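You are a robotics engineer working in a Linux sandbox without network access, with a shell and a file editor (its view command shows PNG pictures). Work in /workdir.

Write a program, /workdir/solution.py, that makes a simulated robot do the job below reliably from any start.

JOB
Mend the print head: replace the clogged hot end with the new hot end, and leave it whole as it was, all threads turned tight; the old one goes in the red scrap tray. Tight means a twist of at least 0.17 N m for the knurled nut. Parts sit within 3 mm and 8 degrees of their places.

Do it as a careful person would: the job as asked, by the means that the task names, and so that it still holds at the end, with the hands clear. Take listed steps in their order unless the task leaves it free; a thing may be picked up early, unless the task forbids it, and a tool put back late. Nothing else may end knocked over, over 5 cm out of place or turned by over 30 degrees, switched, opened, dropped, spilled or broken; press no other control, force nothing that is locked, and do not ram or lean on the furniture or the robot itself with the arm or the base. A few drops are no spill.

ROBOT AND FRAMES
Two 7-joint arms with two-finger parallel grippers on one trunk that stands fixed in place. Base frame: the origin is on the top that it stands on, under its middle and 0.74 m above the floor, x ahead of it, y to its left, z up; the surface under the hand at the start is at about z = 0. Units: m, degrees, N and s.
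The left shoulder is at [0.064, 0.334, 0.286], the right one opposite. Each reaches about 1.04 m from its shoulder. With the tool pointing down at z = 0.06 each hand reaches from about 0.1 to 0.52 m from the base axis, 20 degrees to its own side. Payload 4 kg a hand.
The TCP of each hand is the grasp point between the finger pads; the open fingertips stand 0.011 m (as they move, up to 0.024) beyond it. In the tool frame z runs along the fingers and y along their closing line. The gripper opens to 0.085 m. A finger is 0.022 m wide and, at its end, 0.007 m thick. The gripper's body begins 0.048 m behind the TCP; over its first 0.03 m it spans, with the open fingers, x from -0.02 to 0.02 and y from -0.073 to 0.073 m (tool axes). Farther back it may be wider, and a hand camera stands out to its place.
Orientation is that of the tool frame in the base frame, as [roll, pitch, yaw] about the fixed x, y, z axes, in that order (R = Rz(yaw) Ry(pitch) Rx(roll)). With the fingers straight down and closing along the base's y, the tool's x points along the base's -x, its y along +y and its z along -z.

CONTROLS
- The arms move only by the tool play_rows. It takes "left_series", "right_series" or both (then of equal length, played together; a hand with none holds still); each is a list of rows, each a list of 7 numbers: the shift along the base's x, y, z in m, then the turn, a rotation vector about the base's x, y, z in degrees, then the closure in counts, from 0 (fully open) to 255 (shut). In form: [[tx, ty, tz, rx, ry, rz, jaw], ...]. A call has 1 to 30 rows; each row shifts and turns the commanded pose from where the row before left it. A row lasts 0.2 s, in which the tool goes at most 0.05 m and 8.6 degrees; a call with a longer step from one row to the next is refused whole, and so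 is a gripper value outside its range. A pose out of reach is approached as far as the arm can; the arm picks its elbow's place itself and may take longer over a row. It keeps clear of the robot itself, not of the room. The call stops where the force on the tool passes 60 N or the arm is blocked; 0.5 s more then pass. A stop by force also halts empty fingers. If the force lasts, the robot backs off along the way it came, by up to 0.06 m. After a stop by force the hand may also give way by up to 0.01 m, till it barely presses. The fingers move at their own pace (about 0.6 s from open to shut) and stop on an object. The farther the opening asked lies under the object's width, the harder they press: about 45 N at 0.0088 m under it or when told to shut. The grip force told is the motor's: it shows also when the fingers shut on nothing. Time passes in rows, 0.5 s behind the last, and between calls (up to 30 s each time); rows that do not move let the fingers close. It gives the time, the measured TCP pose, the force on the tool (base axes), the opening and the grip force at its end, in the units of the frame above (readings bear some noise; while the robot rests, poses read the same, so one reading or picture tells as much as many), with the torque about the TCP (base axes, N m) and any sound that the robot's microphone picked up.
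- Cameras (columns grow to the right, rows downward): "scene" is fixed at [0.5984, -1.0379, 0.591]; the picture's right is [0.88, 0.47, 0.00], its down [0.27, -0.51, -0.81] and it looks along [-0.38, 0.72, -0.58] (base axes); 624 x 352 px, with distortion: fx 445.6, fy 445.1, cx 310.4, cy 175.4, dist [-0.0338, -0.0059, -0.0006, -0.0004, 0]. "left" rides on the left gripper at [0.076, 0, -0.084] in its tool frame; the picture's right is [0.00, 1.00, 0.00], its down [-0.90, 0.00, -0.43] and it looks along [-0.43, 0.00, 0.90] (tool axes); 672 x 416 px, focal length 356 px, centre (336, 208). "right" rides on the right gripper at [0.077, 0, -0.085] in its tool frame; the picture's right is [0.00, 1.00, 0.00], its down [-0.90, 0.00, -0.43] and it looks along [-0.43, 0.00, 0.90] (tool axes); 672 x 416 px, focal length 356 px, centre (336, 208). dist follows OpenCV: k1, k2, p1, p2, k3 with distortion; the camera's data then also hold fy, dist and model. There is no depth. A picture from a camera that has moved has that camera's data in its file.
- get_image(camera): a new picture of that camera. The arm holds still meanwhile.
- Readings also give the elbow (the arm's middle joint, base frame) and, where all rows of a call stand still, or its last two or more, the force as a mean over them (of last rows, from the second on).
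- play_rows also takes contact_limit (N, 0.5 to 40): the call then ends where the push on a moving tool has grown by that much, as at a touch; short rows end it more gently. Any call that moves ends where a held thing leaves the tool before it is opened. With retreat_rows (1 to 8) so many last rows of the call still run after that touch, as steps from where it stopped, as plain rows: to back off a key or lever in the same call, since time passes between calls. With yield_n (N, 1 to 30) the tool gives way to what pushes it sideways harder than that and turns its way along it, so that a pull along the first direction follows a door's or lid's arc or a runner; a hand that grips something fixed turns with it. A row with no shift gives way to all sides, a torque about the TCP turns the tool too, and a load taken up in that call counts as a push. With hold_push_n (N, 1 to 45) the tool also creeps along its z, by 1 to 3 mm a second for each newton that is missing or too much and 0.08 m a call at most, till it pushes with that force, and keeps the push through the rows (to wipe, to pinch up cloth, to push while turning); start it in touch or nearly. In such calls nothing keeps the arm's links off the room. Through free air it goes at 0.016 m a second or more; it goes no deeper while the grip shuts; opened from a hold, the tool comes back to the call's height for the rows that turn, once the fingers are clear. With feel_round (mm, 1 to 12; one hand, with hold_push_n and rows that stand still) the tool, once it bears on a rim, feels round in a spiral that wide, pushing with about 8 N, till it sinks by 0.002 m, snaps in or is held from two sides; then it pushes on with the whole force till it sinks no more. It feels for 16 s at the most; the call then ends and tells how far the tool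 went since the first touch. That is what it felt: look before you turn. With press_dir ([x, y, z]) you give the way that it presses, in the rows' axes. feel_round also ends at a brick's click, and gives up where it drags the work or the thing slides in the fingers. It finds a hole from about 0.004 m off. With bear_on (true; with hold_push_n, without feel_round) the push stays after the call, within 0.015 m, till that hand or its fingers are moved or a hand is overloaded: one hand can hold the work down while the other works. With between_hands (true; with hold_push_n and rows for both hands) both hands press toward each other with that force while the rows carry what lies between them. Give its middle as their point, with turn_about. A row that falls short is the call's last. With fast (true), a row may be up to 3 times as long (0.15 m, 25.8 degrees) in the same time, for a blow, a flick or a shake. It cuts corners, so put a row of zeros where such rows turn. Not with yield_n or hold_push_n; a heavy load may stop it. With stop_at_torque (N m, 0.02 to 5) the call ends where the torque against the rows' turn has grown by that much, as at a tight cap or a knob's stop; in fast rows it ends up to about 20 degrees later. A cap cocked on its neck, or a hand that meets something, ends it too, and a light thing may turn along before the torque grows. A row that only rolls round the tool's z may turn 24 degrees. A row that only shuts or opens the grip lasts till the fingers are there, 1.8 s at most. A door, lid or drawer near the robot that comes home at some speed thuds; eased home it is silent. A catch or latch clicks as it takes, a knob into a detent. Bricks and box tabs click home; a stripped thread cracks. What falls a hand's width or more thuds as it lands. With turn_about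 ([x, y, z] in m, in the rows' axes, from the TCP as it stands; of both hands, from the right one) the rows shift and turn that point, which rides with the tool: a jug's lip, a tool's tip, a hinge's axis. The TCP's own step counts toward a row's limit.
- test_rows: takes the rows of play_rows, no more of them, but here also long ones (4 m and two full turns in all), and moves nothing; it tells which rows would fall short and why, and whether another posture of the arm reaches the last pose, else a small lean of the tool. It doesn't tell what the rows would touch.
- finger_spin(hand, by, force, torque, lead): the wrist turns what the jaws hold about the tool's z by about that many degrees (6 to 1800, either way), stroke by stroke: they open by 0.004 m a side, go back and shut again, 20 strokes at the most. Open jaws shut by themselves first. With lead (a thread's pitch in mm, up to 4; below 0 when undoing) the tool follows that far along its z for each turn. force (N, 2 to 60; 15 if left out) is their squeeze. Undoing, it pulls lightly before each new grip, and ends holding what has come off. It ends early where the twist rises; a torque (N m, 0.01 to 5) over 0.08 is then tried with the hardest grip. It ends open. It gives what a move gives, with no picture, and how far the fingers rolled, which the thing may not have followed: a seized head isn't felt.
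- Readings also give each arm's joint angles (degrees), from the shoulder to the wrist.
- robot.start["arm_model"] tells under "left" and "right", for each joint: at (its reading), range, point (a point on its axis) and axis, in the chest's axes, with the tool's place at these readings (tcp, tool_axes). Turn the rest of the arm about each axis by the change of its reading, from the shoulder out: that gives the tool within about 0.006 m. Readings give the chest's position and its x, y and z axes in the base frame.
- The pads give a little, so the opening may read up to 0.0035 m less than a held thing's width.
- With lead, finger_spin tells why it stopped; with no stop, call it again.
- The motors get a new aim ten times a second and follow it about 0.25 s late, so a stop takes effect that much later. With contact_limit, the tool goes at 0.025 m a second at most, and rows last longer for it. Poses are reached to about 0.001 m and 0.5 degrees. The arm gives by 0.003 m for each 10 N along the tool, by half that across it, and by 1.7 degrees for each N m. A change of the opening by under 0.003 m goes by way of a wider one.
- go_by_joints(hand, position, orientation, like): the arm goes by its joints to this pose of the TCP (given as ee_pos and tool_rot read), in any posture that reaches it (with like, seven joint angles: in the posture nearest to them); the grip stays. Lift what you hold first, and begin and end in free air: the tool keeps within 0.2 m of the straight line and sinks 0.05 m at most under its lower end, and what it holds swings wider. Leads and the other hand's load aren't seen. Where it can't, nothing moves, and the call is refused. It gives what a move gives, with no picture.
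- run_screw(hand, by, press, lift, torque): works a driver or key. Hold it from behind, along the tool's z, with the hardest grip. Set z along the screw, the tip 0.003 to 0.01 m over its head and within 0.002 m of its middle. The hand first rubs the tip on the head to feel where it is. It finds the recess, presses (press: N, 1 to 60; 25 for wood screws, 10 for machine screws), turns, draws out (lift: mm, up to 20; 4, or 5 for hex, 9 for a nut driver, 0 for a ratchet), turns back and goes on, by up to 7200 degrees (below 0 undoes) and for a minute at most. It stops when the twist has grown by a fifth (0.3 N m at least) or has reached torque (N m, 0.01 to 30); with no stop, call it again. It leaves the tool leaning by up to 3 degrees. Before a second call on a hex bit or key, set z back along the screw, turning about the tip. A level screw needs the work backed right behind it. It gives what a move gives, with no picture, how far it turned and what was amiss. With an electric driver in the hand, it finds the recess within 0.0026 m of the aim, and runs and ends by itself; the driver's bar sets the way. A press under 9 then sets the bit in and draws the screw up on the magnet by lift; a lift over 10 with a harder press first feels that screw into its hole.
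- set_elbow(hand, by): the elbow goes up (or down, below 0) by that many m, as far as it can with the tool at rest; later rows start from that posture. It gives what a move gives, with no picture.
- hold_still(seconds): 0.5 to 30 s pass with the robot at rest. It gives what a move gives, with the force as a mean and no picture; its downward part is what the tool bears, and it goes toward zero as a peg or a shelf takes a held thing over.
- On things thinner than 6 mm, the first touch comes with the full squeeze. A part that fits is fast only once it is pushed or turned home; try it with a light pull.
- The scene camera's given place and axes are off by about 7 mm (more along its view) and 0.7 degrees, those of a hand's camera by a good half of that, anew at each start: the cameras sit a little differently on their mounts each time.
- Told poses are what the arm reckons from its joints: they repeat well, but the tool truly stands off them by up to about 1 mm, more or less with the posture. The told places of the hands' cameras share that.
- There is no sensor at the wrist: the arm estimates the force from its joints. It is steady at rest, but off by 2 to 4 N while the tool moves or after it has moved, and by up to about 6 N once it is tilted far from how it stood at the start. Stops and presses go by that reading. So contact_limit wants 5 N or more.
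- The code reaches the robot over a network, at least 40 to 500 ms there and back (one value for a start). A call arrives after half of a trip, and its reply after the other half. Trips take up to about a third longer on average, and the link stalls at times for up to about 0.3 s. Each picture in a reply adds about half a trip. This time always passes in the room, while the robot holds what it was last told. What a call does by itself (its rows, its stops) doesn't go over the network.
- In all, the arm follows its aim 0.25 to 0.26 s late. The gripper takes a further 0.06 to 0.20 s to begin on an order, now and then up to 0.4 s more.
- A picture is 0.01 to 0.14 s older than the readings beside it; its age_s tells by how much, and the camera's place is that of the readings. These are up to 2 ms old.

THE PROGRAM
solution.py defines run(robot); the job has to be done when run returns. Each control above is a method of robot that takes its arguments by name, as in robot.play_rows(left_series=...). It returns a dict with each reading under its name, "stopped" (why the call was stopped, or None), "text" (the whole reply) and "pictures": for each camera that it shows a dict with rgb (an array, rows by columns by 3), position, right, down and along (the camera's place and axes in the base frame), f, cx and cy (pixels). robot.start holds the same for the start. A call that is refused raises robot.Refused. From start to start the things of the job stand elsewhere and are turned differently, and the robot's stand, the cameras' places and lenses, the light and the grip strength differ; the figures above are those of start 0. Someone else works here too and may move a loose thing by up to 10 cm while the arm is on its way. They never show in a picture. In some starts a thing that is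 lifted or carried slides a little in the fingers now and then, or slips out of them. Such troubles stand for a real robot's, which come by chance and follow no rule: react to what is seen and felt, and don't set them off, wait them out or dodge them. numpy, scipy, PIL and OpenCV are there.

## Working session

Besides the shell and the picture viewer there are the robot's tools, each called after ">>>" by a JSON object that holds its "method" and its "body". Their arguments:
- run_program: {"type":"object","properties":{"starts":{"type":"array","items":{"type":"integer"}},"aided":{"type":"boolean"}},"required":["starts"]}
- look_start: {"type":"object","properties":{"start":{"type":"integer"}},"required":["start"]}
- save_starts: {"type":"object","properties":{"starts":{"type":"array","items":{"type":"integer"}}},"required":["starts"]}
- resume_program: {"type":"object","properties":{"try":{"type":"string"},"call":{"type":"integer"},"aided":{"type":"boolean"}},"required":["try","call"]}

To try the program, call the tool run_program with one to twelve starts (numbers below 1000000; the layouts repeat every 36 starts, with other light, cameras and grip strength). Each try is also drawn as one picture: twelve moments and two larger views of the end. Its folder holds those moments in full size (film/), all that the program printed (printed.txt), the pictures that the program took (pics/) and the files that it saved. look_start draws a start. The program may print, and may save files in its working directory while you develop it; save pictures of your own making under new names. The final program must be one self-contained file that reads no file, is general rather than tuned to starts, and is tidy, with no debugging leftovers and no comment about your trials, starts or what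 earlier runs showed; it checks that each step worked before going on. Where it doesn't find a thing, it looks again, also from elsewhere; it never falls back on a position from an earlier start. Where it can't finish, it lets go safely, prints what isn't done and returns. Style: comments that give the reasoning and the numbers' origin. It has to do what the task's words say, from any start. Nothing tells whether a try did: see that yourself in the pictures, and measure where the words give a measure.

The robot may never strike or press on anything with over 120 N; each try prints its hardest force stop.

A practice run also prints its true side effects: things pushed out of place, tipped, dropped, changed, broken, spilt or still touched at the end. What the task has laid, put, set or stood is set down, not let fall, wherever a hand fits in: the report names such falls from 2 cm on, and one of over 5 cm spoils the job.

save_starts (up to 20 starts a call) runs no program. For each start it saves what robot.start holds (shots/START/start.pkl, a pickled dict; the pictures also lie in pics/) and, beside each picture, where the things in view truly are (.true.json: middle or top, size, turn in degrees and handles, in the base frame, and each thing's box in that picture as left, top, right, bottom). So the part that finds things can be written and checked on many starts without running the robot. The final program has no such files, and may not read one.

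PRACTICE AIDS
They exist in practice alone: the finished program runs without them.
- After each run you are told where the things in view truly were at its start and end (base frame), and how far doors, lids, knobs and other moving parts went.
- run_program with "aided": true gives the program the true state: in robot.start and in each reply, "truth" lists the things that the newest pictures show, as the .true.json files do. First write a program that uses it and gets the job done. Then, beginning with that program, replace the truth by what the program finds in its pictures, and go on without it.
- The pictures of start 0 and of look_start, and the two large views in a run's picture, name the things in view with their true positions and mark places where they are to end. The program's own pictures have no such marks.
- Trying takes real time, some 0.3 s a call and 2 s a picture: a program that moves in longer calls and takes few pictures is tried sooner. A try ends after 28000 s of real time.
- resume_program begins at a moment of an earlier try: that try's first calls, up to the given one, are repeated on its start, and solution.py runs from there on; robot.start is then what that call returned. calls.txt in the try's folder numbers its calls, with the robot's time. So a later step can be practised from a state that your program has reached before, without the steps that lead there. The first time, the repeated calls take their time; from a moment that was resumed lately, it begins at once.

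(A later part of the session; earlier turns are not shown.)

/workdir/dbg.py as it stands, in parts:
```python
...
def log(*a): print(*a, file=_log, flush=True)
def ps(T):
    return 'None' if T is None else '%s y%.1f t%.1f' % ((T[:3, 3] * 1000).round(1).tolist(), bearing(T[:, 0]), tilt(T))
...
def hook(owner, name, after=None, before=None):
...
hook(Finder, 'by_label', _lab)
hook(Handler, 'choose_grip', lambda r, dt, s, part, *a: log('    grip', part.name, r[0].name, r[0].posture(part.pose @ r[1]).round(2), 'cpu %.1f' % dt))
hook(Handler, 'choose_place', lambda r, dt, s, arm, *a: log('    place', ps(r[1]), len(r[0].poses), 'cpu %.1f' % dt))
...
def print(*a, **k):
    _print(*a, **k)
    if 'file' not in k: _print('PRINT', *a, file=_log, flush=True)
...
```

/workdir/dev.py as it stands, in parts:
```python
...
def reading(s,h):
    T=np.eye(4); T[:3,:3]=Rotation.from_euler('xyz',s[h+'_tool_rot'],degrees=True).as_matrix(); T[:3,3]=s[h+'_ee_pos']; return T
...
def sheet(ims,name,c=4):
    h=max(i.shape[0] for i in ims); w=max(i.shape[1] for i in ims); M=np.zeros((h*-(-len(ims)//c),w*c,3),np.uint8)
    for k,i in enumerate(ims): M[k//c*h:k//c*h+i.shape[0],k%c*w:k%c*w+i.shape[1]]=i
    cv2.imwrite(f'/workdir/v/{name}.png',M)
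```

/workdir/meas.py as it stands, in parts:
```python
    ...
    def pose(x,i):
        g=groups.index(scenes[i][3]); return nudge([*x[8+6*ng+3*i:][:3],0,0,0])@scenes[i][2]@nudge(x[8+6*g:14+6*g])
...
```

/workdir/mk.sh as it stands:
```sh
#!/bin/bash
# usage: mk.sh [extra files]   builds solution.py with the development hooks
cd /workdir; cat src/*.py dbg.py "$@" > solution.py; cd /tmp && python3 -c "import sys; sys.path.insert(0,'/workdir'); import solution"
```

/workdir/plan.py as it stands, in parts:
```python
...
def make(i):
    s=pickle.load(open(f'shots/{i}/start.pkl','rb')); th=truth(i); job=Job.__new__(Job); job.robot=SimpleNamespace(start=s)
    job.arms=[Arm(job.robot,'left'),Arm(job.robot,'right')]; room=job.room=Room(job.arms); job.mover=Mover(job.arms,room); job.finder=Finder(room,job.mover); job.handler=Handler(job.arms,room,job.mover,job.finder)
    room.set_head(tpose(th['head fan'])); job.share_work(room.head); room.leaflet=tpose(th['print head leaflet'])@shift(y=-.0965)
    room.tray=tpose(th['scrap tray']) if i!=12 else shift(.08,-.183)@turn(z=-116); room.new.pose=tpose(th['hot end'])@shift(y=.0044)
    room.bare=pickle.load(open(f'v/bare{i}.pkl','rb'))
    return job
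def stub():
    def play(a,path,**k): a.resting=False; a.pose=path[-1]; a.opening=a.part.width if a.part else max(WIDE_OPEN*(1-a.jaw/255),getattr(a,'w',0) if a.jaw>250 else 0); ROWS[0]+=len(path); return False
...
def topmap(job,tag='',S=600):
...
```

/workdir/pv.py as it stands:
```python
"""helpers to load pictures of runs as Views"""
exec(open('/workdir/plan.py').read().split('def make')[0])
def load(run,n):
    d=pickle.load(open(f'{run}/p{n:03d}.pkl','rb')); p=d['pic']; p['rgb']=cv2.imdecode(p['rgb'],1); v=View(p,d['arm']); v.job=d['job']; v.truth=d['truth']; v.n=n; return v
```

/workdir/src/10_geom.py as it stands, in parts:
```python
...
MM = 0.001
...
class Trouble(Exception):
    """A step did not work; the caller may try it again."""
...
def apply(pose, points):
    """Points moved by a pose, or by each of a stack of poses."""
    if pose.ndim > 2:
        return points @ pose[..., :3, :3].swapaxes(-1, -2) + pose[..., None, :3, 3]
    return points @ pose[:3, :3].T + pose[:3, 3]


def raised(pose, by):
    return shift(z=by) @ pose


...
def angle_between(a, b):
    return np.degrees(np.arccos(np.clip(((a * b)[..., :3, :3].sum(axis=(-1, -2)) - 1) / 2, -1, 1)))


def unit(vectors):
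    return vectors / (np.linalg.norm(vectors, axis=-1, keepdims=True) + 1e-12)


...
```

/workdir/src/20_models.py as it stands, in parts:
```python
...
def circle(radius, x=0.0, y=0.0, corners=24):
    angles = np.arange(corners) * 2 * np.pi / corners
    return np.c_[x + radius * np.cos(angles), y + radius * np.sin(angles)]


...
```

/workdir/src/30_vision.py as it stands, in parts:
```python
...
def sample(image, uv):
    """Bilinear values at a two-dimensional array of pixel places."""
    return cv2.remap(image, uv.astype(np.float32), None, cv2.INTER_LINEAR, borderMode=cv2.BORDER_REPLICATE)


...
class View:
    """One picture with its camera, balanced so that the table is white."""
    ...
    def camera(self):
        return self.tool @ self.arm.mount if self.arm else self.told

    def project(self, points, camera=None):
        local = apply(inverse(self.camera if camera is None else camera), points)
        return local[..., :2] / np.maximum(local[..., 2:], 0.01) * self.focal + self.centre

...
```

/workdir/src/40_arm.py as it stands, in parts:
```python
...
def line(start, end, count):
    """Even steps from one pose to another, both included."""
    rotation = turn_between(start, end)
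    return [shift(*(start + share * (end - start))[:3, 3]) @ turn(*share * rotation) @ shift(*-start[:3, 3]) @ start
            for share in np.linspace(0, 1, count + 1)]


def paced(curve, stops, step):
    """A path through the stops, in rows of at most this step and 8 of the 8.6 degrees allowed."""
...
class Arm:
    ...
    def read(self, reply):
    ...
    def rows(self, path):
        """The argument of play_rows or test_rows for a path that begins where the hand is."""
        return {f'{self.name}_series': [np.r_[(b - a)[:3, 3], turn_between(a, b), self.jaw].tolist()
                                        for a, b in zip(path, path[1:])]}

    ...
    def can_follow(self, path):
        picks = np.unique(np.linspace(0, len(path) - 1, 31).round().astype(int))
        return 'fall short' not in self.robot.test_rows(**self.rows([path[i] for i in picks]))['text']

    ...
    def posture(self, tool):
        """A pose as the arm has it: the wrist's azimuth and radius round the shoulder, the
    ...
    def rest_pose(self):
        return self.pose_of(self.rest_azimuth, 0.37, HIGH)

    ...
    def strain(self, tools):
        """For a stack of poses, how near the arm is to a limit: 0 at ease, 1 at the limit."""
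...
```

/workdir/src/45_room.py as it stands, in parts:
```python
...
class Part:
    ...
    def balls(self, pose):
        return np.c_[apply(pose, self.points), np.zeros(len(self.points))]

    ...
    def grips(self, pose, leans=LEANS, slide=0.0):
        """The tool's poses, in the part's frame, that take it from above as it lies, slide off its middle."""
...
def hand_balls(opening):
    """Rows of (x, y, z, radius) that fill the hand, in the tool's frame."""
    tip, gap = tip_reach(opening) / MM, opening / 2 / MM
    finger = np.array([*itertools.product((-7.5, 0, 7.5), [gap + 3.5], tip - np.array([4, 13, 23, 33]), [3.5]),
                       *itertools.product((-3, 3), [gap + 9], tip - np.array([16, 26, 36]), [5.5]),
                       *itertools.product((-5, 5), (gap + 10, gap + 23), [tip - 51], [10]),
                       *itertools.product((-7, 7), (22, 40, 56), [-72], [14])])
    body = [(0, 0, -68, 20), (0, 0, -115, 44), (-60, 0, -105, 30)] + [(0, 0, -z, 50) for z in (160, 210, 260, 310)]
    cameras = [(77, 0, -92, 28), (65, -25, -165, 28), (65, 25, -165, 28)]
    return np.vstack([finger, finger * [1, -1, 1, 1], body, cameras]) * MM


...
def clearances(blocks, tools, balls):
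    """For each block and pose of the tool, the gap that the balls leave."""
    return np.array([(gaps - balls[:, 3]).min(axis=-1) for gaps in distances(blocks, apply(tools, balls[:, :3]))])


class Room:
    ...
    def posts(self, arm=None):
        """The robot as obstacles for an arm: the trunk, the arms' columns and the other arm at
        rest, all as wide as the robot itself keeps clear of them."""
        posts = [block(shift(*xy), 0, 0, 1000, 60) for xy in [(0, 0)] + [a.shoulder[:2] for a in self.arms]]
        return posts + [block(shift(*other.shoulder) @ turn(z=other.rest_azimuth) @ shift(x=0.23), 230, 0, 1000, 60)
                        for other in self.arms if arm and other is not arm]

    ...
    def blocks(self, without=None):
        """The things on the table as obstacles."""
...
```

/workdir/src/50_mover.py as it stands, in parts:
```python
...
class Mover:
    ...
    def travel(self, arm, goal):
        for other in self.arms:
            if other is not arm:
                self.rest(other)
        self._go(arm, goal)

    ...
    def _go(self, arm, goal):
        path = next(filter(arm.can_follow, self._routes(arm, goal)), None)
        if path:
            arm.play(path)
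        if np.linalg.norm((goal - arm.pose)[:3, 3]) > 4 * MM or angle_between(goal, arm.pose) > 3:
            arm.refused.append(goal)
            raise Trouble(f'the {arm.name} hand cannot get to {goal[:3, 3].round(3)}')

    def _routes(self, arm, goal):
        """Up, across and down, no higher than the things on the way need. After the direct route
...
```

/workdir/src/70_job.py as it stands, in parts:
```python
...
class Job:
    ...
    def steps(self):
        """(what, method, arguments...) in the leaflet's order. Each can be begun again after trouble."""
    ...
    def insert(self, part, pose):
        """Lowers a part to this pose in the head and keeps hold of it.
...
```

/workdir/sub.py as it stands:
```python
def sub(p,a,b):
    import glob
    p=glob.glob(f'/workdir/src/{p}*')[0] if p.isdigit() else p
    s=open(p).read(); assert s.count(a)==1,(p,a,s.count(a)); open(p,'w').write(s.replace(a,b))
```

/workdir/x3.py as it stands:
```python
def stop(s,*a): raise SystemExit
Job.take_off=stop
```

```bash
cd /workdir && cat > t6.py <<'EOF'
exec(open('pv.py').read())
c=[]
for i in range(36):
    s=pickle.load(open(f'shots/{i}/start.pkl','rb')); v=View(s['pictures']['scene']); T=reading(s,'right'); p=apply(T,np.array([0,0,-.1])); uv=v.project(p); d=p-v.camera[:3,3]
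    if (uv>50).all() and (uv<v.size-50).all(): c.append((np.linalg.norm(d)/abs(unit(d)@T[:3,1]),i,v,T,uv))
ims=[]
for _,i,v,T,uv in sorted(c,key=lambda e:e[0])[:3]:
    x,z=np.meshgrid(np.arange(-130,130,.5),np.arange(-220,30,.5)); im=sample(bgr(v),v.project(apply(T,np.dstack([x,0*x,z])*MM)))
    for k in range(-120,121,20): cv2.line(im,((k+130)*2,0),((k+130)*2,8),(0,0,255)); cv2.putText(im,str(k),((k+130)*2-10,20),0,.3,(0,0,255))
    for k in range(-200,21,20): cv2.putText(im,str(k),(0,(k+220)*2+3),0,.3,(0,0,255))
    for b in hand_balls(.085)[-10:]/MM: cv2.circle(im,(int((b[0]+130)*2),int((b[2]+220)*2)),int(b[3]*2),(0,255,0))
    ims.append(im); print(i,_)
sheet(ims,'m1',3)
EOF
python3 t6.py
```

```text
17 0.5918112951357003
15 0.6041485790193593
32 0.6397398649583023
```

View /workdir/v/m1.png

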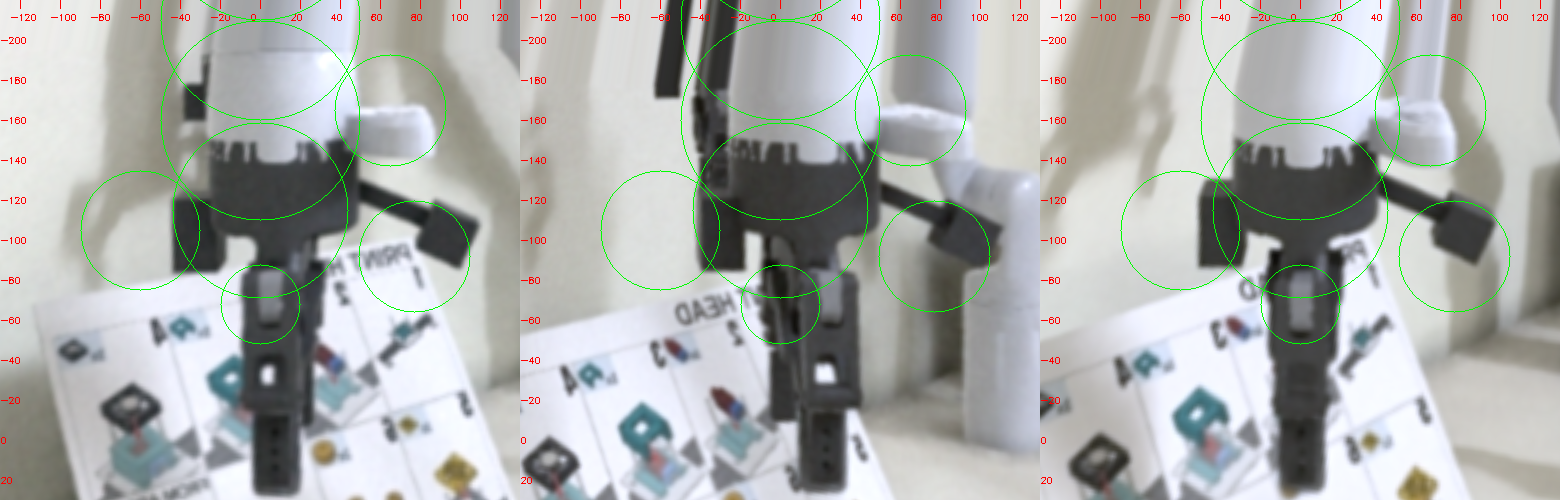

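```bash
cd /workdir && cat > /tmp/ed.py <<'EOF'
import sys; sys.path.insert(0,'/workdir')
from sub import sub
sub('45',"(-60, 0, -105, 30)","(-35, 0, -105, 28)")
sub('45',"(77, 0, -92, 28)","(79, 0, -103, 24)")
sub('/workdir/dbg.py',"hook(Handler, 'choose_grip', lambda r, dt, s, part, *a: log('    grip', part.name, r[0].name, r[0].posture(part.pose @ r[1]).round(2), 'cpu %.1f' % dt))","hook(Handler, 'first_leg', lambda r, dt, s, part, pose, *a: log('    grip', part.name, r[0].name, r[0].posture(pose @ r[1]).round(2), 'to', ps(r[3]), 'cpu %.1f' % dt))")
EOF
python3 /tmp/ed.py; python3 plan.py 16 8 3; ./mk.sh
```

```text
16 clo:L0(2.0) >40,-29 new:L10(0.9) >28,-15 new:L0(0.5) > [path strain 1.26] 7s 
8 clo:L0(2.0) >39,-23 clo:R0(0.6) >36,-49 new:L0(1.1) >37,-22 new:L0(0.5) > 10s 
3 clo:L0(2.0) >26,-14 clo:R10(0.7) >50,-50 new:R40(3.8) >25,-14 new:L0(0.5) new:L0(0.5) new:L0(0.5) new:L0(0.5) new:L0(0.5) new:L0(0.5) new:L0(0.5) 7s ['FAIL fit the new hot end the right hand cannot get to [ 0.124 -0.694  0.34 ]', 'Trying again: the right hand cannot get to [ 0.124 -0.694  0.34 ].']
```

```bash
cd /workdir && cat > t7.py <<'EOF'
exec(open('plan.py').read())
np.set_printoptions(suppress=True,precision=2,linewidth=200)
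stub(); job=make(3); room=job.room
p=room.new; L=job.arms[0]
for sl in (0,.01,-.01):
  for lean in (-20,-10,0,10,20):
    T=p.pose@p.grips(p.pose,[lean],sl); g=clearances(room.blocks(p)+room.posts(L),T,hand_balls(p.opening))[5:]; print(sl,lean,L.strain(T),g.min(0)*1000,g.argmin(0))
try:
    for st in job.steps()[2:-1]: st[1](*st[2:])
except Trouble as t: print(t)
a=job.arms[1]; print(a.posture(a.pose),a.posture(a.rest_pose()))
ac=np.array(paced(a.swing,[a.pose,a.rest_pose()],.035)); print(clearances(room.posts(a),ac,a.balls())[:,:14]*1000)
sheet([topmap(job,3,900)],'m1',1)
EOF
python3 t7.py
```

```text
0 -20 [1.09 1.26] [  0.9 -36.8] [ 5 16]
0 -10 [1.14 0.39] [ -0.1  -29.24] [16 16]
0 0 [1.17 0.  ] [-12.02 -20.86] [16 16]
0 10 [1.21 0.  ] [-21.97 -11.93] [15 16]
0 20 [1.26 0.17] [-31.6   0.9] [16  5]
0.01 -20 [1.1 1.1] [ -0.32 -34.04] [ 5 16]
0.01 -10 [1.15 0.23] [ -8.02 -26.48] [16 16]
0.01 0 [1.18 0.  ] [-18.86 -18.1 ] [16 16]
0.01 10 [1.21 0.  ] [-27.01  -8.77] [16 15]
0.01 20 [1.42 0.24] [-34.36   2.9 ] [16  0]
-0.01 -20 [1.09 1.42] [  2.9  -39.55] [ 0 16]
-0.01 -10 [1.14 0.55] [  0.65 -32.  ] [ 5 16]
-0.01 0 [1.17 0.  ] [ -4.41 -23.61] [16 16]
-0.01 10 [1.21 0.  ] [-15.65 -14.69] [15 16]
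-0.01 20 [1.21 0.1 ] [-28.84  -2.93] [16 15]
the right hand cannot get to [ 0.12 -0.69  0.34]
[ 75.21   0.37   0.05 -28.18  28.39  44.79] [-80.     0.37   0.34  -0.    -0.    -0.  ]
[[ 48.47  83.33 117.96 152.13 185.7  218.53 250.51 281.55 311.54 335.68 356.45 377.16 397.76 418.17]
 [203.04 227.26 256.72 289.99 325.87 363.42 401.9  440.74 479.5  517.79 555.32 591.83 627.11 660.97]
 [159.54 162.12 164.96 168.04 171.38 174.97 178.81 182.89 187.2  191.74 196.5  201.47 206.64 209.7 ]
 [ 35.33  17.85   4.1   -5.79 -11.7  -13.52  -2.71  22.25  54.86  91.16 129.17 167.86 206.62 245.08]]
```

View /workdir/v/m1.png

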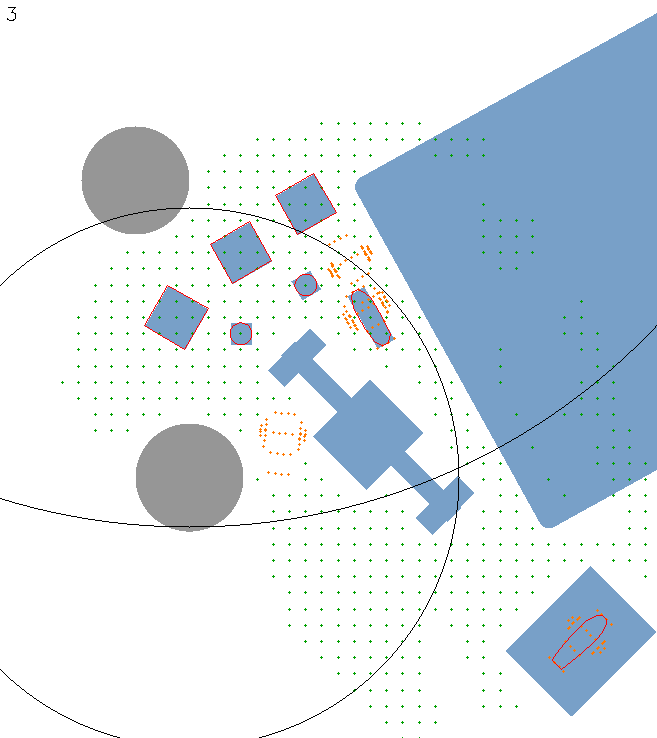

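```bash
cd /workdir && cat > /tmp/ed.py <<'EOF'
import sys; sys.path.insert(0,'/workdir')
from sub import sub
sub('50',"for radius in (0.36, 0.44, 0.52, 0.6)]","for radius in (0.31, 0.4, 0.49, 0.58)]")
sub('50',"[[]] + detours[:24]","[[]] + detours")
sub('50','''    def travel(self, arm, goal):
        for other''','''    def travel(self, arm, goal, *onward):
        """Goes to a goal, provided that the arm will reach the onward poses from there too."""
        for other''')
sub('50',"        self._go(arm, goal)\n","        self._go(arm, goal, *onward)\n")
sub('50','''    def _go(self, arm, goal):
        path = next(filter(arm.can_follow, self._routes(arm, goal)), None)
        if path:
            arm.play(path)
        if np.linalg.norm((goal - arm.pose)[:3, 3]) > 4 * MM or angle_between(goal, arm.pose) > 3:
            arm.refused.append(goal)
            raise Trouble(f'the {arm.name} hand cannot get to {goal[:3, 3].round(3)}')
''','''    def _go(self, arm, goal, *onward):
        for path in itertools.islice(self._routes(arm, goal), 8):
            if arm.can_follow(path, *onward):
                arm.play(path)
                if np.linalg.norm((goal - arm.pose)[:3, 3]) < 4 * MM and angle_between(goal, arm.pose) < 3:
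                    return
                break
        arm.refused.append(goal)
        raise Trouble(f'the {arm.name} hand cannot get to {goal[:3, 3].round(3)}')
''')
sub('40','''    def can_follow(self, path):
        picks = np.unique(np.linspace(0, len(path) - 1, 31).round().astype(int))
        return 'fall short' not in self.robot.test_rows(**self.rows([path[i] for i in picks]))['text']
''','''    def can_follow(self, path, *onward):
        picks = np.unique(np.linspace(0, len(path) - 1, 31 - len(onward)).round().astype(int))
        return 'fall short' not in self.robot.test_rows(**self.rows([*np.array(path)[picks], *onward]))['text']
''')
sub('60',"self.mover.travel(arm, above)","self.mover.travel(arm, above, tool)")
sub('60',"self.mover.travel(arm, raised(tool, 0.025))","self.mover.travel(arm, raised(tool, 0.025), tool)")
EOF
python3 /tmp/ed.py; python3 plan.py 3; echo 'def stop(s,*a): raise SystemExit
Job.plan_ahead=stop' > x3.py; ./mk.sh x3.py
```

```text
Traceback (most recent call last):
  File "/workdir/plan.py", line 41, in <module>
    n=len(OUT); job.attempt(*st[1:])
                ~~~~~~~~~~~^^^^^^^^^
  File "solution", line 1704, in attempt
  File "solution", line 1581, in take_off
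  File "solution", line 1593, in unscrew
  File "solution", line 1588, in straddle_nut
  File "solution", line 1402, in straddle
  File "solution", line 1041, in travel
  File "solution", line 1050, in _go
TypeError: stub.<locals>.can() takes 2 positional arguments but 3 were given
```

>>> {"method": "run_program", "body": {"starts": [0,1,4,5,6,7,9,11,13,14,17,18], "aided": true}}

```text
start 0: the program ran to its end; ended at 56 s after 30 calls; force stops 0; side effects: none; picture: runs/014_start0/film.png
truly, at the start (base frame, m): hot end middle [0.211, -0.404, 0.008], turned -124.0 degrees; hot end clamp middle [0.262, -0.279, 0.047], turned -45.0 degrees; head fan middle [0.262, -0.279, 0.065], turned -45.0 degrees; fan guard middle [0.262, -0.279, 0.077], turned -45.0 degrees; knurled nut middle [0.29, -0.279, 0.089], turned -45.0 degrees; knurled nut middle [0.233, -0.279, 0.089], turned -45.0 degrees; clogged hot end middle [0.256, -0.284, 0.044], turned -45.0 degrees; red scrap tray top [0.495, -0.512, 0.004], turned -45.0 degrees; print head leaflet middle [0.479, -0.128, 0.133], turned -38.0 degrees; scrap tray middle [0.495, -0.512, 0.011], turned -45.0 degrees
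truly, at the end (base frame, m): hot end middle [0.211, -0.404, 0.008], turned -124.0 degrees; hot end clamp middle [0.262, -0.279, 0.047], turned -45.0 degrees; head fan middle [0.262, -0.279, 0.065], turned -45.0 degrees; fan guard middle [0.262, -0.279, 0.077], turned -45.0 degrees; knurled nut middle [0.29, -0.279, 0.089], turned -45.0 degrees; knurled nut middle [0.233, -0.279, 0.089], turned -45.0 degrees; clogged hot end middle [0.256, -0.284, 0.044], turned -45.0 degrees; red scrap tray top [0.495, -0.512, 0.004], turned -45.0 degrees; print head leaflet middle [0.479, -0.128, 0.133], turned -38.0 degrees; scrap tray middle [0.495, -0.512, 0.011], turned -45.0 degrees

start 1: the program ran to its end; ended at 54 s after 30 calls; force stops 0; side effects: none; picture: runs/014_start1/film.png
truly, at the start (base frame, m): hot end middle [0.336, -0.237, 0.008], turned -99.0 degrees; hot end clamp middle [0.262, -0.279, 0.047], turned -45.0 degrees; head fan middle [0.262, -0.279, 0.065], turned -45.0 degrees; fan guard middle [0.262, -0.279, 0.077], turned -45.0 degrees; knurled nut middle [0.29, -0.279, 0.089], turned -45.0 degrees; knurled nut middle [0.233, -0.279, 0.089], turned -45.0 degrees; clogged hot end middle [0.256, -0.284, 0.044], turned -45.0 degrees; red scrap tray top [0.495, -0.512, 0.004], turned -45.0 degrees; print head leaflet middle [0.544, -0.167, 0.133], turned -34.0 degrees; scrap tray middle [0.495, -0.512, 0.011], turned -45.0 degrees
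truly, at the end (base frame, m): hot end middle [0.336, -0.237, 0.008], turned -99.0 degrees; hot end clamp middle [0.262, -0.279, 0.047], turned -45.0 degrees; head fan middle [0.262, -0.279, 0.065], turned -45.0 degrees; fan guard middle [0.262, -0.279, 0.077], turned -45.0 degrees; knurled nut middle [0.29, -0.279, 0.089], turned -45.0 degrees; knurled nut middle [0.233, -0.279, 0.089], turned -45.0 degrees; clogged hot end middle [0.256, -0.284, 0.044], turned -45.0 degrees; red scrap tray top [0.495, -0.512, 0.004], turned -45.0 degrees; print head leaflet middle [0.544, -0.167, 0.133], turned -34.0 degrees; scrap tray middle [0.495, -0.512, 0.011], turned -45.0 degrees

start 4: the program ran to its end; ended at 50 s after 30 calls; force stops 0; side effects: none; picture: runs/014_start4/film.png
truly, at the start (base frame, m): hot end middle [0.175, -0.33, 0.008], turned -102.0 degrees; hot end clamp middle [0.191, -0.208, 0.047], turned -45.0 degrees; head fan middle [0.191, -0.208, 0.065], turned -45.0 degrees; fan guard middle [0.191, -0.208, 0.077], turned -45.0 degrees; knurled nut middle [0.219, -0.208, 0.089], turned -45.0 degrees; knurled nut middle [0.163, -0.208, 0.089], turned -45.0 degrees; clogged hot end middle [0.185, -0.214, 0.044], turned -45.0 degrees; red scrap tray top [0.424, -0.441, 0.004], turned -45.0 degrees; scrap tray middle [0.424, -0.441, 0.011], turned -45.0 degrees; print head leaflet middle [0.472, -0.109, 0.133], turned -35.0 degrees
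truly, at the end (base frame, m): hot end middle [0.175, -0.33, 0.008], turned -102.0 degrees; hot end clamp middle [0.191, -0.208, 0.047], turned -45.0 degrees; head fan middle [0.191, -0.208, 0.065], turned -45.0 degrees; fan guard middle [0.191, -0.208, 0.077], turned -45.0 degrees; knurled nut middle [0.219, -0.208, 0.089], turned -45.0 degrees; knurled nut middle [0.163, -0.208, 0.089], turned -45.0 degrees; clogged hot end middle [0.185, -0.214, 0.044], turned -45.0 degrees; red scrap tray top [0.424, -0.441, 0.004], turned -45.0 degrees; print head leaflet middle [0.472, -0.109, 0.133], turned -35.0 degrees; scrap tray middle [0.424, -0.441, 0.011], turned -45.0 degrees

start 5: the program ran to its end; ended at 52 s after 30 calls; force stops 0; side effects: none; picture: runs/014_start5/film.png
truly, at the start (base frame, m): hot end middle [0.373, -0.294, 0.008], turned 106.0 degrees; hot end clamp middle [0.262, -0.279, 0.047], turned -45.0 degrees; head fan middle [0.262, -0.279, 0.065], turned -45.0 degrees; fan guard middle [0.262, -0.279, 0.077], turned -45.0 degrees; knurled nut middle [0.29, -0.279, 0.089], turned -45.0 degrees; knurled nut middle [0.233, -0.279, 0.089], turned -45.0 degrees; clogged hot end middle [0.256, -0.284, 0.044], turned -45.0 degrees; red scrap tray top [0.495, -0.512, 0.004], turned -45.0 degrees; print head leaflet middle [0.494, -0.103, 0.133], turned -32.0 degrees; scrap tray middle [0.495, -0.512, 0.011], turned -45.0 degrees
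truly, at the end (base frame, m): hot end middle [0.373, -0.294, 0.008], turned 106.0 degrees; hot end clamp middle [0.262, -0.279, 0.047], turned -45.0 degrees; head fan middle [0.262, -0.279, 0.065], turned -45.0 degrees; fan guard middle [0.262, -0.279, 0.077], turned -45.0 degrees; knurled nut middle [0.29, -0.279, 0.089], turned -45.0 degrees; knurled nut middle [0.233, -0.279, 0.089], turned -45.0 degrees; clogged hot end middle [0.256, -0.284, 0.044], turned -45.0 degrees; red scrap tray top [0.495, -0.512, 0.004], turned -45.0 degrees; print head leaflet middle [0.494, -0.103, 0.133], turned -32.0 degrees; scrap tray middle [0.495, -0.512, 0.011], turned -45.0 degrees

start 6: the program ran to its end; ended at 58 s after 30 calls; force stops 0; side effects: none; picture: runs/014_start6/film.png
truly, at the start (base frame, m): hot end middle [0.391, -0.263, 0.008], turned -132.0 degrees; hot end clamp middle [0.262, -0.279, 0.047], turned -45.0 degrees; head fan middle [0.262, -0.279, 0.065], turned -45.0 degrees; fan guard middle [0.262, -0.279, 0.077], turned -45.0 degrees; knurled nut middle [0.29, -0.279, 0.089], turned -45.0 degrees; knurled nut middle [0.233, -0.279, 0.089], turned -45.0 degrees; clogged hot end middle [0.256, -0.284, 0.044], turned -45.0 degrees; red scrap tray top [0.228, -0.441, 0.004], turned -100.0 degrees; print head leaflet middle [0.52, -0.137, 0.133], turned -36.0 degrees; scrap tray middle [0.228, -0.441, 0.011], turned -100.0 degrees
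truly, at the end (base frame, m): hot end middle [0.391, -0.263, 0.008], turned -132.0 degrees; hot end clamp middle [0.262, -0.279, 0.047], turned -45.0 degrees; head fan middle [0.262, -0.279, 0.065], turned -45.0 degrees; fan guard middle [0.262, -0.279, 0.077], turned -45.0 degrees; knurled nut middle [0.29, -0.279, 0.089], turned -45.0 degrees; knurled nut middle [0.233, -0.279, 0.089], turned -45.0 degrees; clogged hot end middle [0.256, -0.284, 0.044], turned -45.0 degrees; red scrap tray top [0.228, -0.441, 0.004], turned -100.0 degrees; scrap tray middle [0.228, -0.441, 0.011], turned -100.0 degrees; print head leaflet middle [0.52, -0.137, 0.133], turned -36.0 degrees

start 7: the program ran to its end; ended at 49 s after 30 calls; force stops 0; side effects: none; picture: runs/014_start7/film.png
truly, at the start (base frame, m): hot end middle [0.291, -0.446, 0.008], turned -62.0 degrees; hot end clamp middle [0.262, -0.279, 0.047], turned -45.0 degrees; head fan middle [0.262, -0.279, 0.065], turned -45.0 degrees; fan guard middle [0.262, -0.279, 0.077], turned -45.0 degrees; knurled nut middle [0.29, -0.279, 0.089], turned -45.0 degrees; knurled nut middle [0.233, -0.279, 0.089], turned -45.0 degrees; clogged hot end middle [0.256, -0.284, 0.044], turned -45.0 degrees; red scrap tray top [0.444, -0.539, 0.004], turned -7.0 degrees; print head leaflet middle [0.444, -0.141, 0.133], turned -61.0 degrees; scrap tray middle [0.444, -0.539, 0.011], turned -7.0 degrees
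truly, at the end (base frame, m): hot end middle [0.291, -0.446, 0.008], turned -62.0 degrees; hot end clamp middle [0.262, -0.279, 0.047], turned -45.0 degrees; head fan middle [0.262, -0.279, 0.065], turned -45.0 degrees; fan guard middle [0.262, -0.279, 0.077], turned -45.0 degrees; knurled nut middle [0.29, -0.279, 0.089], turned -45.0 degrees; knurled nut middle [0.233, -0.279, 0.089], turned -45.0 degrees; clogged hot end middle [0.256, -0.284, 0.044], turned -45.0 degrees; red scrap tray top [0.444, -0.539, 0.004], turned -7.0 degrees; print head leaflet middle [0.444, -0.141, 0.133], turned -61.0 degrees; scrap tray middle [0.444, -0.539, 0.011], turned -7.0 degrees

start 9: the program ran to its end; ended at 52 s after 30 calls; force stops 0; side effects: none; picture: runs/014_start9/film.png
truly, at the start (base frame, m): hot end middle [0.36, -0.257, 0.008], turned 28.0 degrees; hot end clamp middle [0.262, -0.279, 0.047], turned -45.0 degrees; head fan middle [0.262, -0.279, 0.065], turned -45.0 degrees; fan guard middle [0.262, -0.279, 0.077], turned -45.0 degrees; knurled nut middle [0.29, -0.279, 0.089], turned -45.0 degrees; knurled nut middle [0.233, -0.279, 0.089], turned -45.0 degrees; clogged hot end middle [0.256, -0.284, 0.044], turned -45.0 degrees; red scrap tray top [0.495, -0.512, 0.004], turned -45.0 degrees; print head leaflet middle [0.483, -0.058, 0.133], turned -55.0 degrees; scrap tray middle [0.495, -0.512, 0.011], turned -45.0 degrees
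truly, at the end (base frame, m): hot end middle [0.36, -0.257, 0.008], turned 28.0 degrees; hot end clamp middle [0.262, -0.279, 0.047], turned -45.0 degrees; head fan middle [0.262, -0.279, 0.065], turned -45.0 degrees; fan guard middle [0.262, -0.279, 0.077], turned -45.0 degrees; knurled nut middle [0.29, -0.279, 0.089], turned -45.0 degrees; knurled nut middle [0.233, -0.279, 0.089], turned -45.0 degrees; clogged hot end middle [0.256, -0.284, 0.044], turned -45.0 degrees; red scrap tray top [0.495, -0.512, 0.004], turned -45.0 degrees; print head leaflet middle [0.483, -0.058, 0.133], turned -55.0 degrees; scrap tray middle [0.495, -0.512, 0.011], turned -45.0 degrees

start 11: the program ran to its end; ended at 63 s after 30 calls; force stops 0; side effects: none; picture: runs/014_start11/film.png
truly, at the start (base frame, m): hot end middle [0.361, -0.243, 0.008], turned 57.0 degrees; hot end clamp middle [0.262, -0.279, 0.047], turned -45.0 degrees; head fan middle [0.262, -0.279, 0.065], turned -45.0 degrees; fan guard middle [0.262, -0.279, 0.077], turned -45.0 degrees; knurled nut middle [0.29, -0.279, 0.089], turned -45.0 degrees; knurled nut middle [0.233, -0.279, 0.089], turned -45.0 degrees; clogged hot end middle [0.256, -0.284, 0.044], turned -45.0 degrees; red scrap tray top [0.495, -0.512, 0.004], turned -45.0 degrees; print head leaflet middle [0.372, -0.013, 0.133], turned -34.0 degrees; scrap tray middle [0.495, -0.512, 0.011], turned -45.0 degrees
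truly, at the end (base frame, m): hot end middle [0.361, -0.243, 0.008], turned 57.0 degrees; hot end clamp middle [0.262, -0.279, 0.047], turned -45.0 degrees; head fan middle [0.262, -0.279, 0.065], turned -45.0 degrees; fan guard middle [0.262, -0.279, 0.077], turned -45.0 degrees; knurled nut middle [0.29, -0.279, 0.089], turned -45.0 degrees; knurled nut middle [0.233, -0.279, 0.089], turned -45.0 degrees; clogged hot end middle [0.256, -0.284, 0.044], turned -45.0 degrees; red scrap tray top [0.495, -0.512, 0.004], turned -45.0 degrees; print head leaflet middle [0.372, -0.013, 0.133], turned -34.0 degrees; scrap tray middle [0.495, -0.512, 0.011], turned -45.0 degrees

start 13: the program ran to its end; ended at 50 s after 30 calls; force stops 0; side effects: none; picture: runs/014_start13/film.png
truly, at the start (base frame, m): hot end middle [0.337, -0.516, 0.008], turned 12.0 degrees; hot end clamp middle [0.262, -0.279, 0.047], turned -45.0 degrees; head fan middle [0.262, -0.279, 0.065], turned -45.0 degrees; fan guard middle [0.262, -0.279, 0.077], turned -45.0 degrees; knurled nut middle [0.29, -0.279, 0.089], turned -45.0 degrees; knurled nut middle [0.233, -0.279, 0.089], turned -45.0 degrees; clogged hot end middle [0.256, -0.284, 0.044], turned -45.0 degrees; red scrap tray top [0.453, -0.375, 0.004], turned -99.0 degrees; print head leaflet middle [0.532, -0.133, 0.133], turned -40.0 degrees; scrap tray middle [0.453, -0.375, 0.011], turned -99.0 degrees
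truly, at the end (base frame, m): hot end middle [0.337, -0.516, 0.008], turned 12.0 degrees; hot end clamp middle [0.262, -0.279, 0.047], turned -45.0 degrees; head fan middle [0.262, -0.279, 0.065], turned -45.0 degrees; fan guard middle [0.262, -0.279, 0.077], turned -45.0 degrees; knurled nut middle [0.29, -0.279, 0.089], turned -45.0 degrees; knurled nut middle [0.233, -0.279, 0.089], turned -45.0 degrees; clogged hot end middle [0.256, -0.284, 0.044], turned -45.0 degrees; red scrap tray top [0.453, -0.375, 0.004], turned -99.0 degrees; scrap tray middle [0.453, -0.375, 0.011], turned -99.0 degrees; print head leaflet middle [0.532, -0.133, 0.133], turned -40.0 degrees

start 14: the program ran to its end; ended at 52 s after 30 calls; force stops 0; side effects: none; picture: runs/014_start14/film.png
truly, at the start (base frame, m): hot end middle [0.437, -0.451, 0.008], turned -172.0 degrees; hot end clamp middle [0.262, -0.279, 0.047], turned -45.0 degrees; head fan middle [0.262, -0.279, 0.065], turned -45.0 degrees; fan guard middle [0.262, -0.279, 0.077], turned -45.0 degrees; knurled nut middle [0.29, -0.279, 0.089], turned -45.0 degrees; knurled nut middle [0.233, -0.279, 0.089], turned -45.0 degrees; clogged hot end middle [0.256, -0.284, 0.044], turned -45.0 degrees; red scrap tray top [0.301, -0.519, 0.004], turned 77.0 degrees; print head leaflet middle [0.338, -0.081, 0.133], turned -44.0 degrees; scrap tray middle [0.301, -0.519, 0.011], turned 77.0 degrees
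truly, at the end (base frame, m): hot end middle [0.437, -0.451, 0.008], turned -172.0 degrees; hot end clamp middle [0.262, -0.279, 0.047], turned -45.0 degrees; head fan middle [0.262, -0.279, 0.065], turned -45.0 degrees; fan guard middle [0.262, -0.279, 0.077], turned -45.0 degrees; knurled nut middle [0.29, -0.279, 0.089], turned -45.0 degrees; knurled nut middle [0.233, -0.279, 0.089], turned -45.0 degrees; clogged hot end middle [0.256, -0.284, 0.044], turned -45.0 degrees; red scrap tray top [0.301, -0.519, 0.004], turned 77.0 degrees; print head leaflet middle [0.338, -0.081, 0.133], turned -44.0 degrees; scrap tray middle [0.301, -0.519, 0.011], turned 77.0 degrees

start 17: the program ran to its end; ended at 50 s after 30 calls; force stops 0; side effects: none; picture: runs/014_start17/film.png
truly, at the start (base frame, m): hot end middle [0.234, -0.439, 0.008], turned -69.0 degrees; hot end clamp middle [0.262, -0.279, 0.047], turned -45.0 degrees; head fan middle [0.262, -0.279, 0.065], turned -45.0 degrees; fan guard middle [0.262, -0.279, 0.077], turned -45.0 degrees; knurled nut middle [0.29, -0.279, 0.089], turned -45.0 degrees; knurled nut middle [0.233, -0.279, 0.089], turned -45.0 degrees; clogged hot end middle [0.256, -0.284, 0.044], turned -45.0 degrees; red scrap tray top [0.417, -0.551, 0.004], turned 134.0 degrees; print head leaflet middle [0.489, -0.15, 0.133], turned -43.0 degrees; scrap tray middle [0.417, -0.551, 0.011], turned 134.0 degrees
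truly, at the end (base frame, m): hot end middle [0.234, -0.439, 0.008], turned -69.0 degrees; hot end clamp middle [0.262, -0.279, 0.047], turned -45.0 degrees; head fan middle [0.262, -0.279, 0.065], turned -45.0 degrees; fan guard middle [0.262, -0.279, 0.077], turned -45.0 degrees; knurled nut middle [0.29, -0.279, 0.089], turned -45.0 degrees; knurled nut middle [0.233, -0.279, 0.089], turned -45.0 degrees; clogged hot end middle [0.256, -0.284, 0.044], turned -45.0 degrees; red scrap tray top [0.417, -0.551, 0.004], turned 134.0 degrees; print head leaflet middle [0.489, -0.15, 0.133], turned -43.0 degrees; scrap tray middle [0.417, -0.551, 0.011], turned 134.0 degrees

start 18: the program ran to its end; ended at 50 s after 30 calls; force stops 0; side effects: none; picture: runs/014_start18/film.png
truly, at the start (base frame, m): hot end middle [0.223, -0.392, 0.008], turned -12.0 degrees; hot end clamp middle [0.262, -0.279, 0.047], turned -45.0 degrees; head fan middle [0.262, -0.279, 0.065], turned -45.0 degrees; fan guard middle [0.262, -0.279, 0.077], turned -45.0 degrees; knurled nut middle [0.29, -0.279, 0.089], turned -45.0 degrees; knurled nut middle [0.233, -0.279, 0.089], turned -45.0 degrees; clogged hot end middle [0.256, -0.284, 0.044], turned -45.0 degrees; red scrap tray top [0.495, -0.512, 0.004], turned -45.0 degrees; print head leaflet middle [0.486, -0.115, 0.133], turned -54.0 degrees; scrap tray middle [0.495, -0.512, 0.011], turned -45.0 degrees
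truly, at the end (base frame, m): hot end middle [0.223, -0.392, 0.008], turned -12.0 degrees; hot end clamp middle [0.262, -0.279, 0.047], turned -45.0 degrees; head fan middle [0.262, -0.279, 0.065], turned -45.0 degrees; fan guard middle [0.262, -0.279, 0.077], turned -45.0 degrees; knurled nut middle [0.29, -0.279, 0.089], turned -45.0 degrees; knurled nut middle [0.233, -0.279, 0.089], turned -45.0 degrees; clogged hot end middle [0.256, -0.284, 0.044], turned -45.0 degrees; red scrap tray top [0.495, -0.512, 0.004], turned -45.0 degrees; print head leaflet middle [0.486, -0.115, 0.133], turned -54.0 degrees; scrap tray middle [0.495, -0.512, 0.011], turned -45.0 degrees
```

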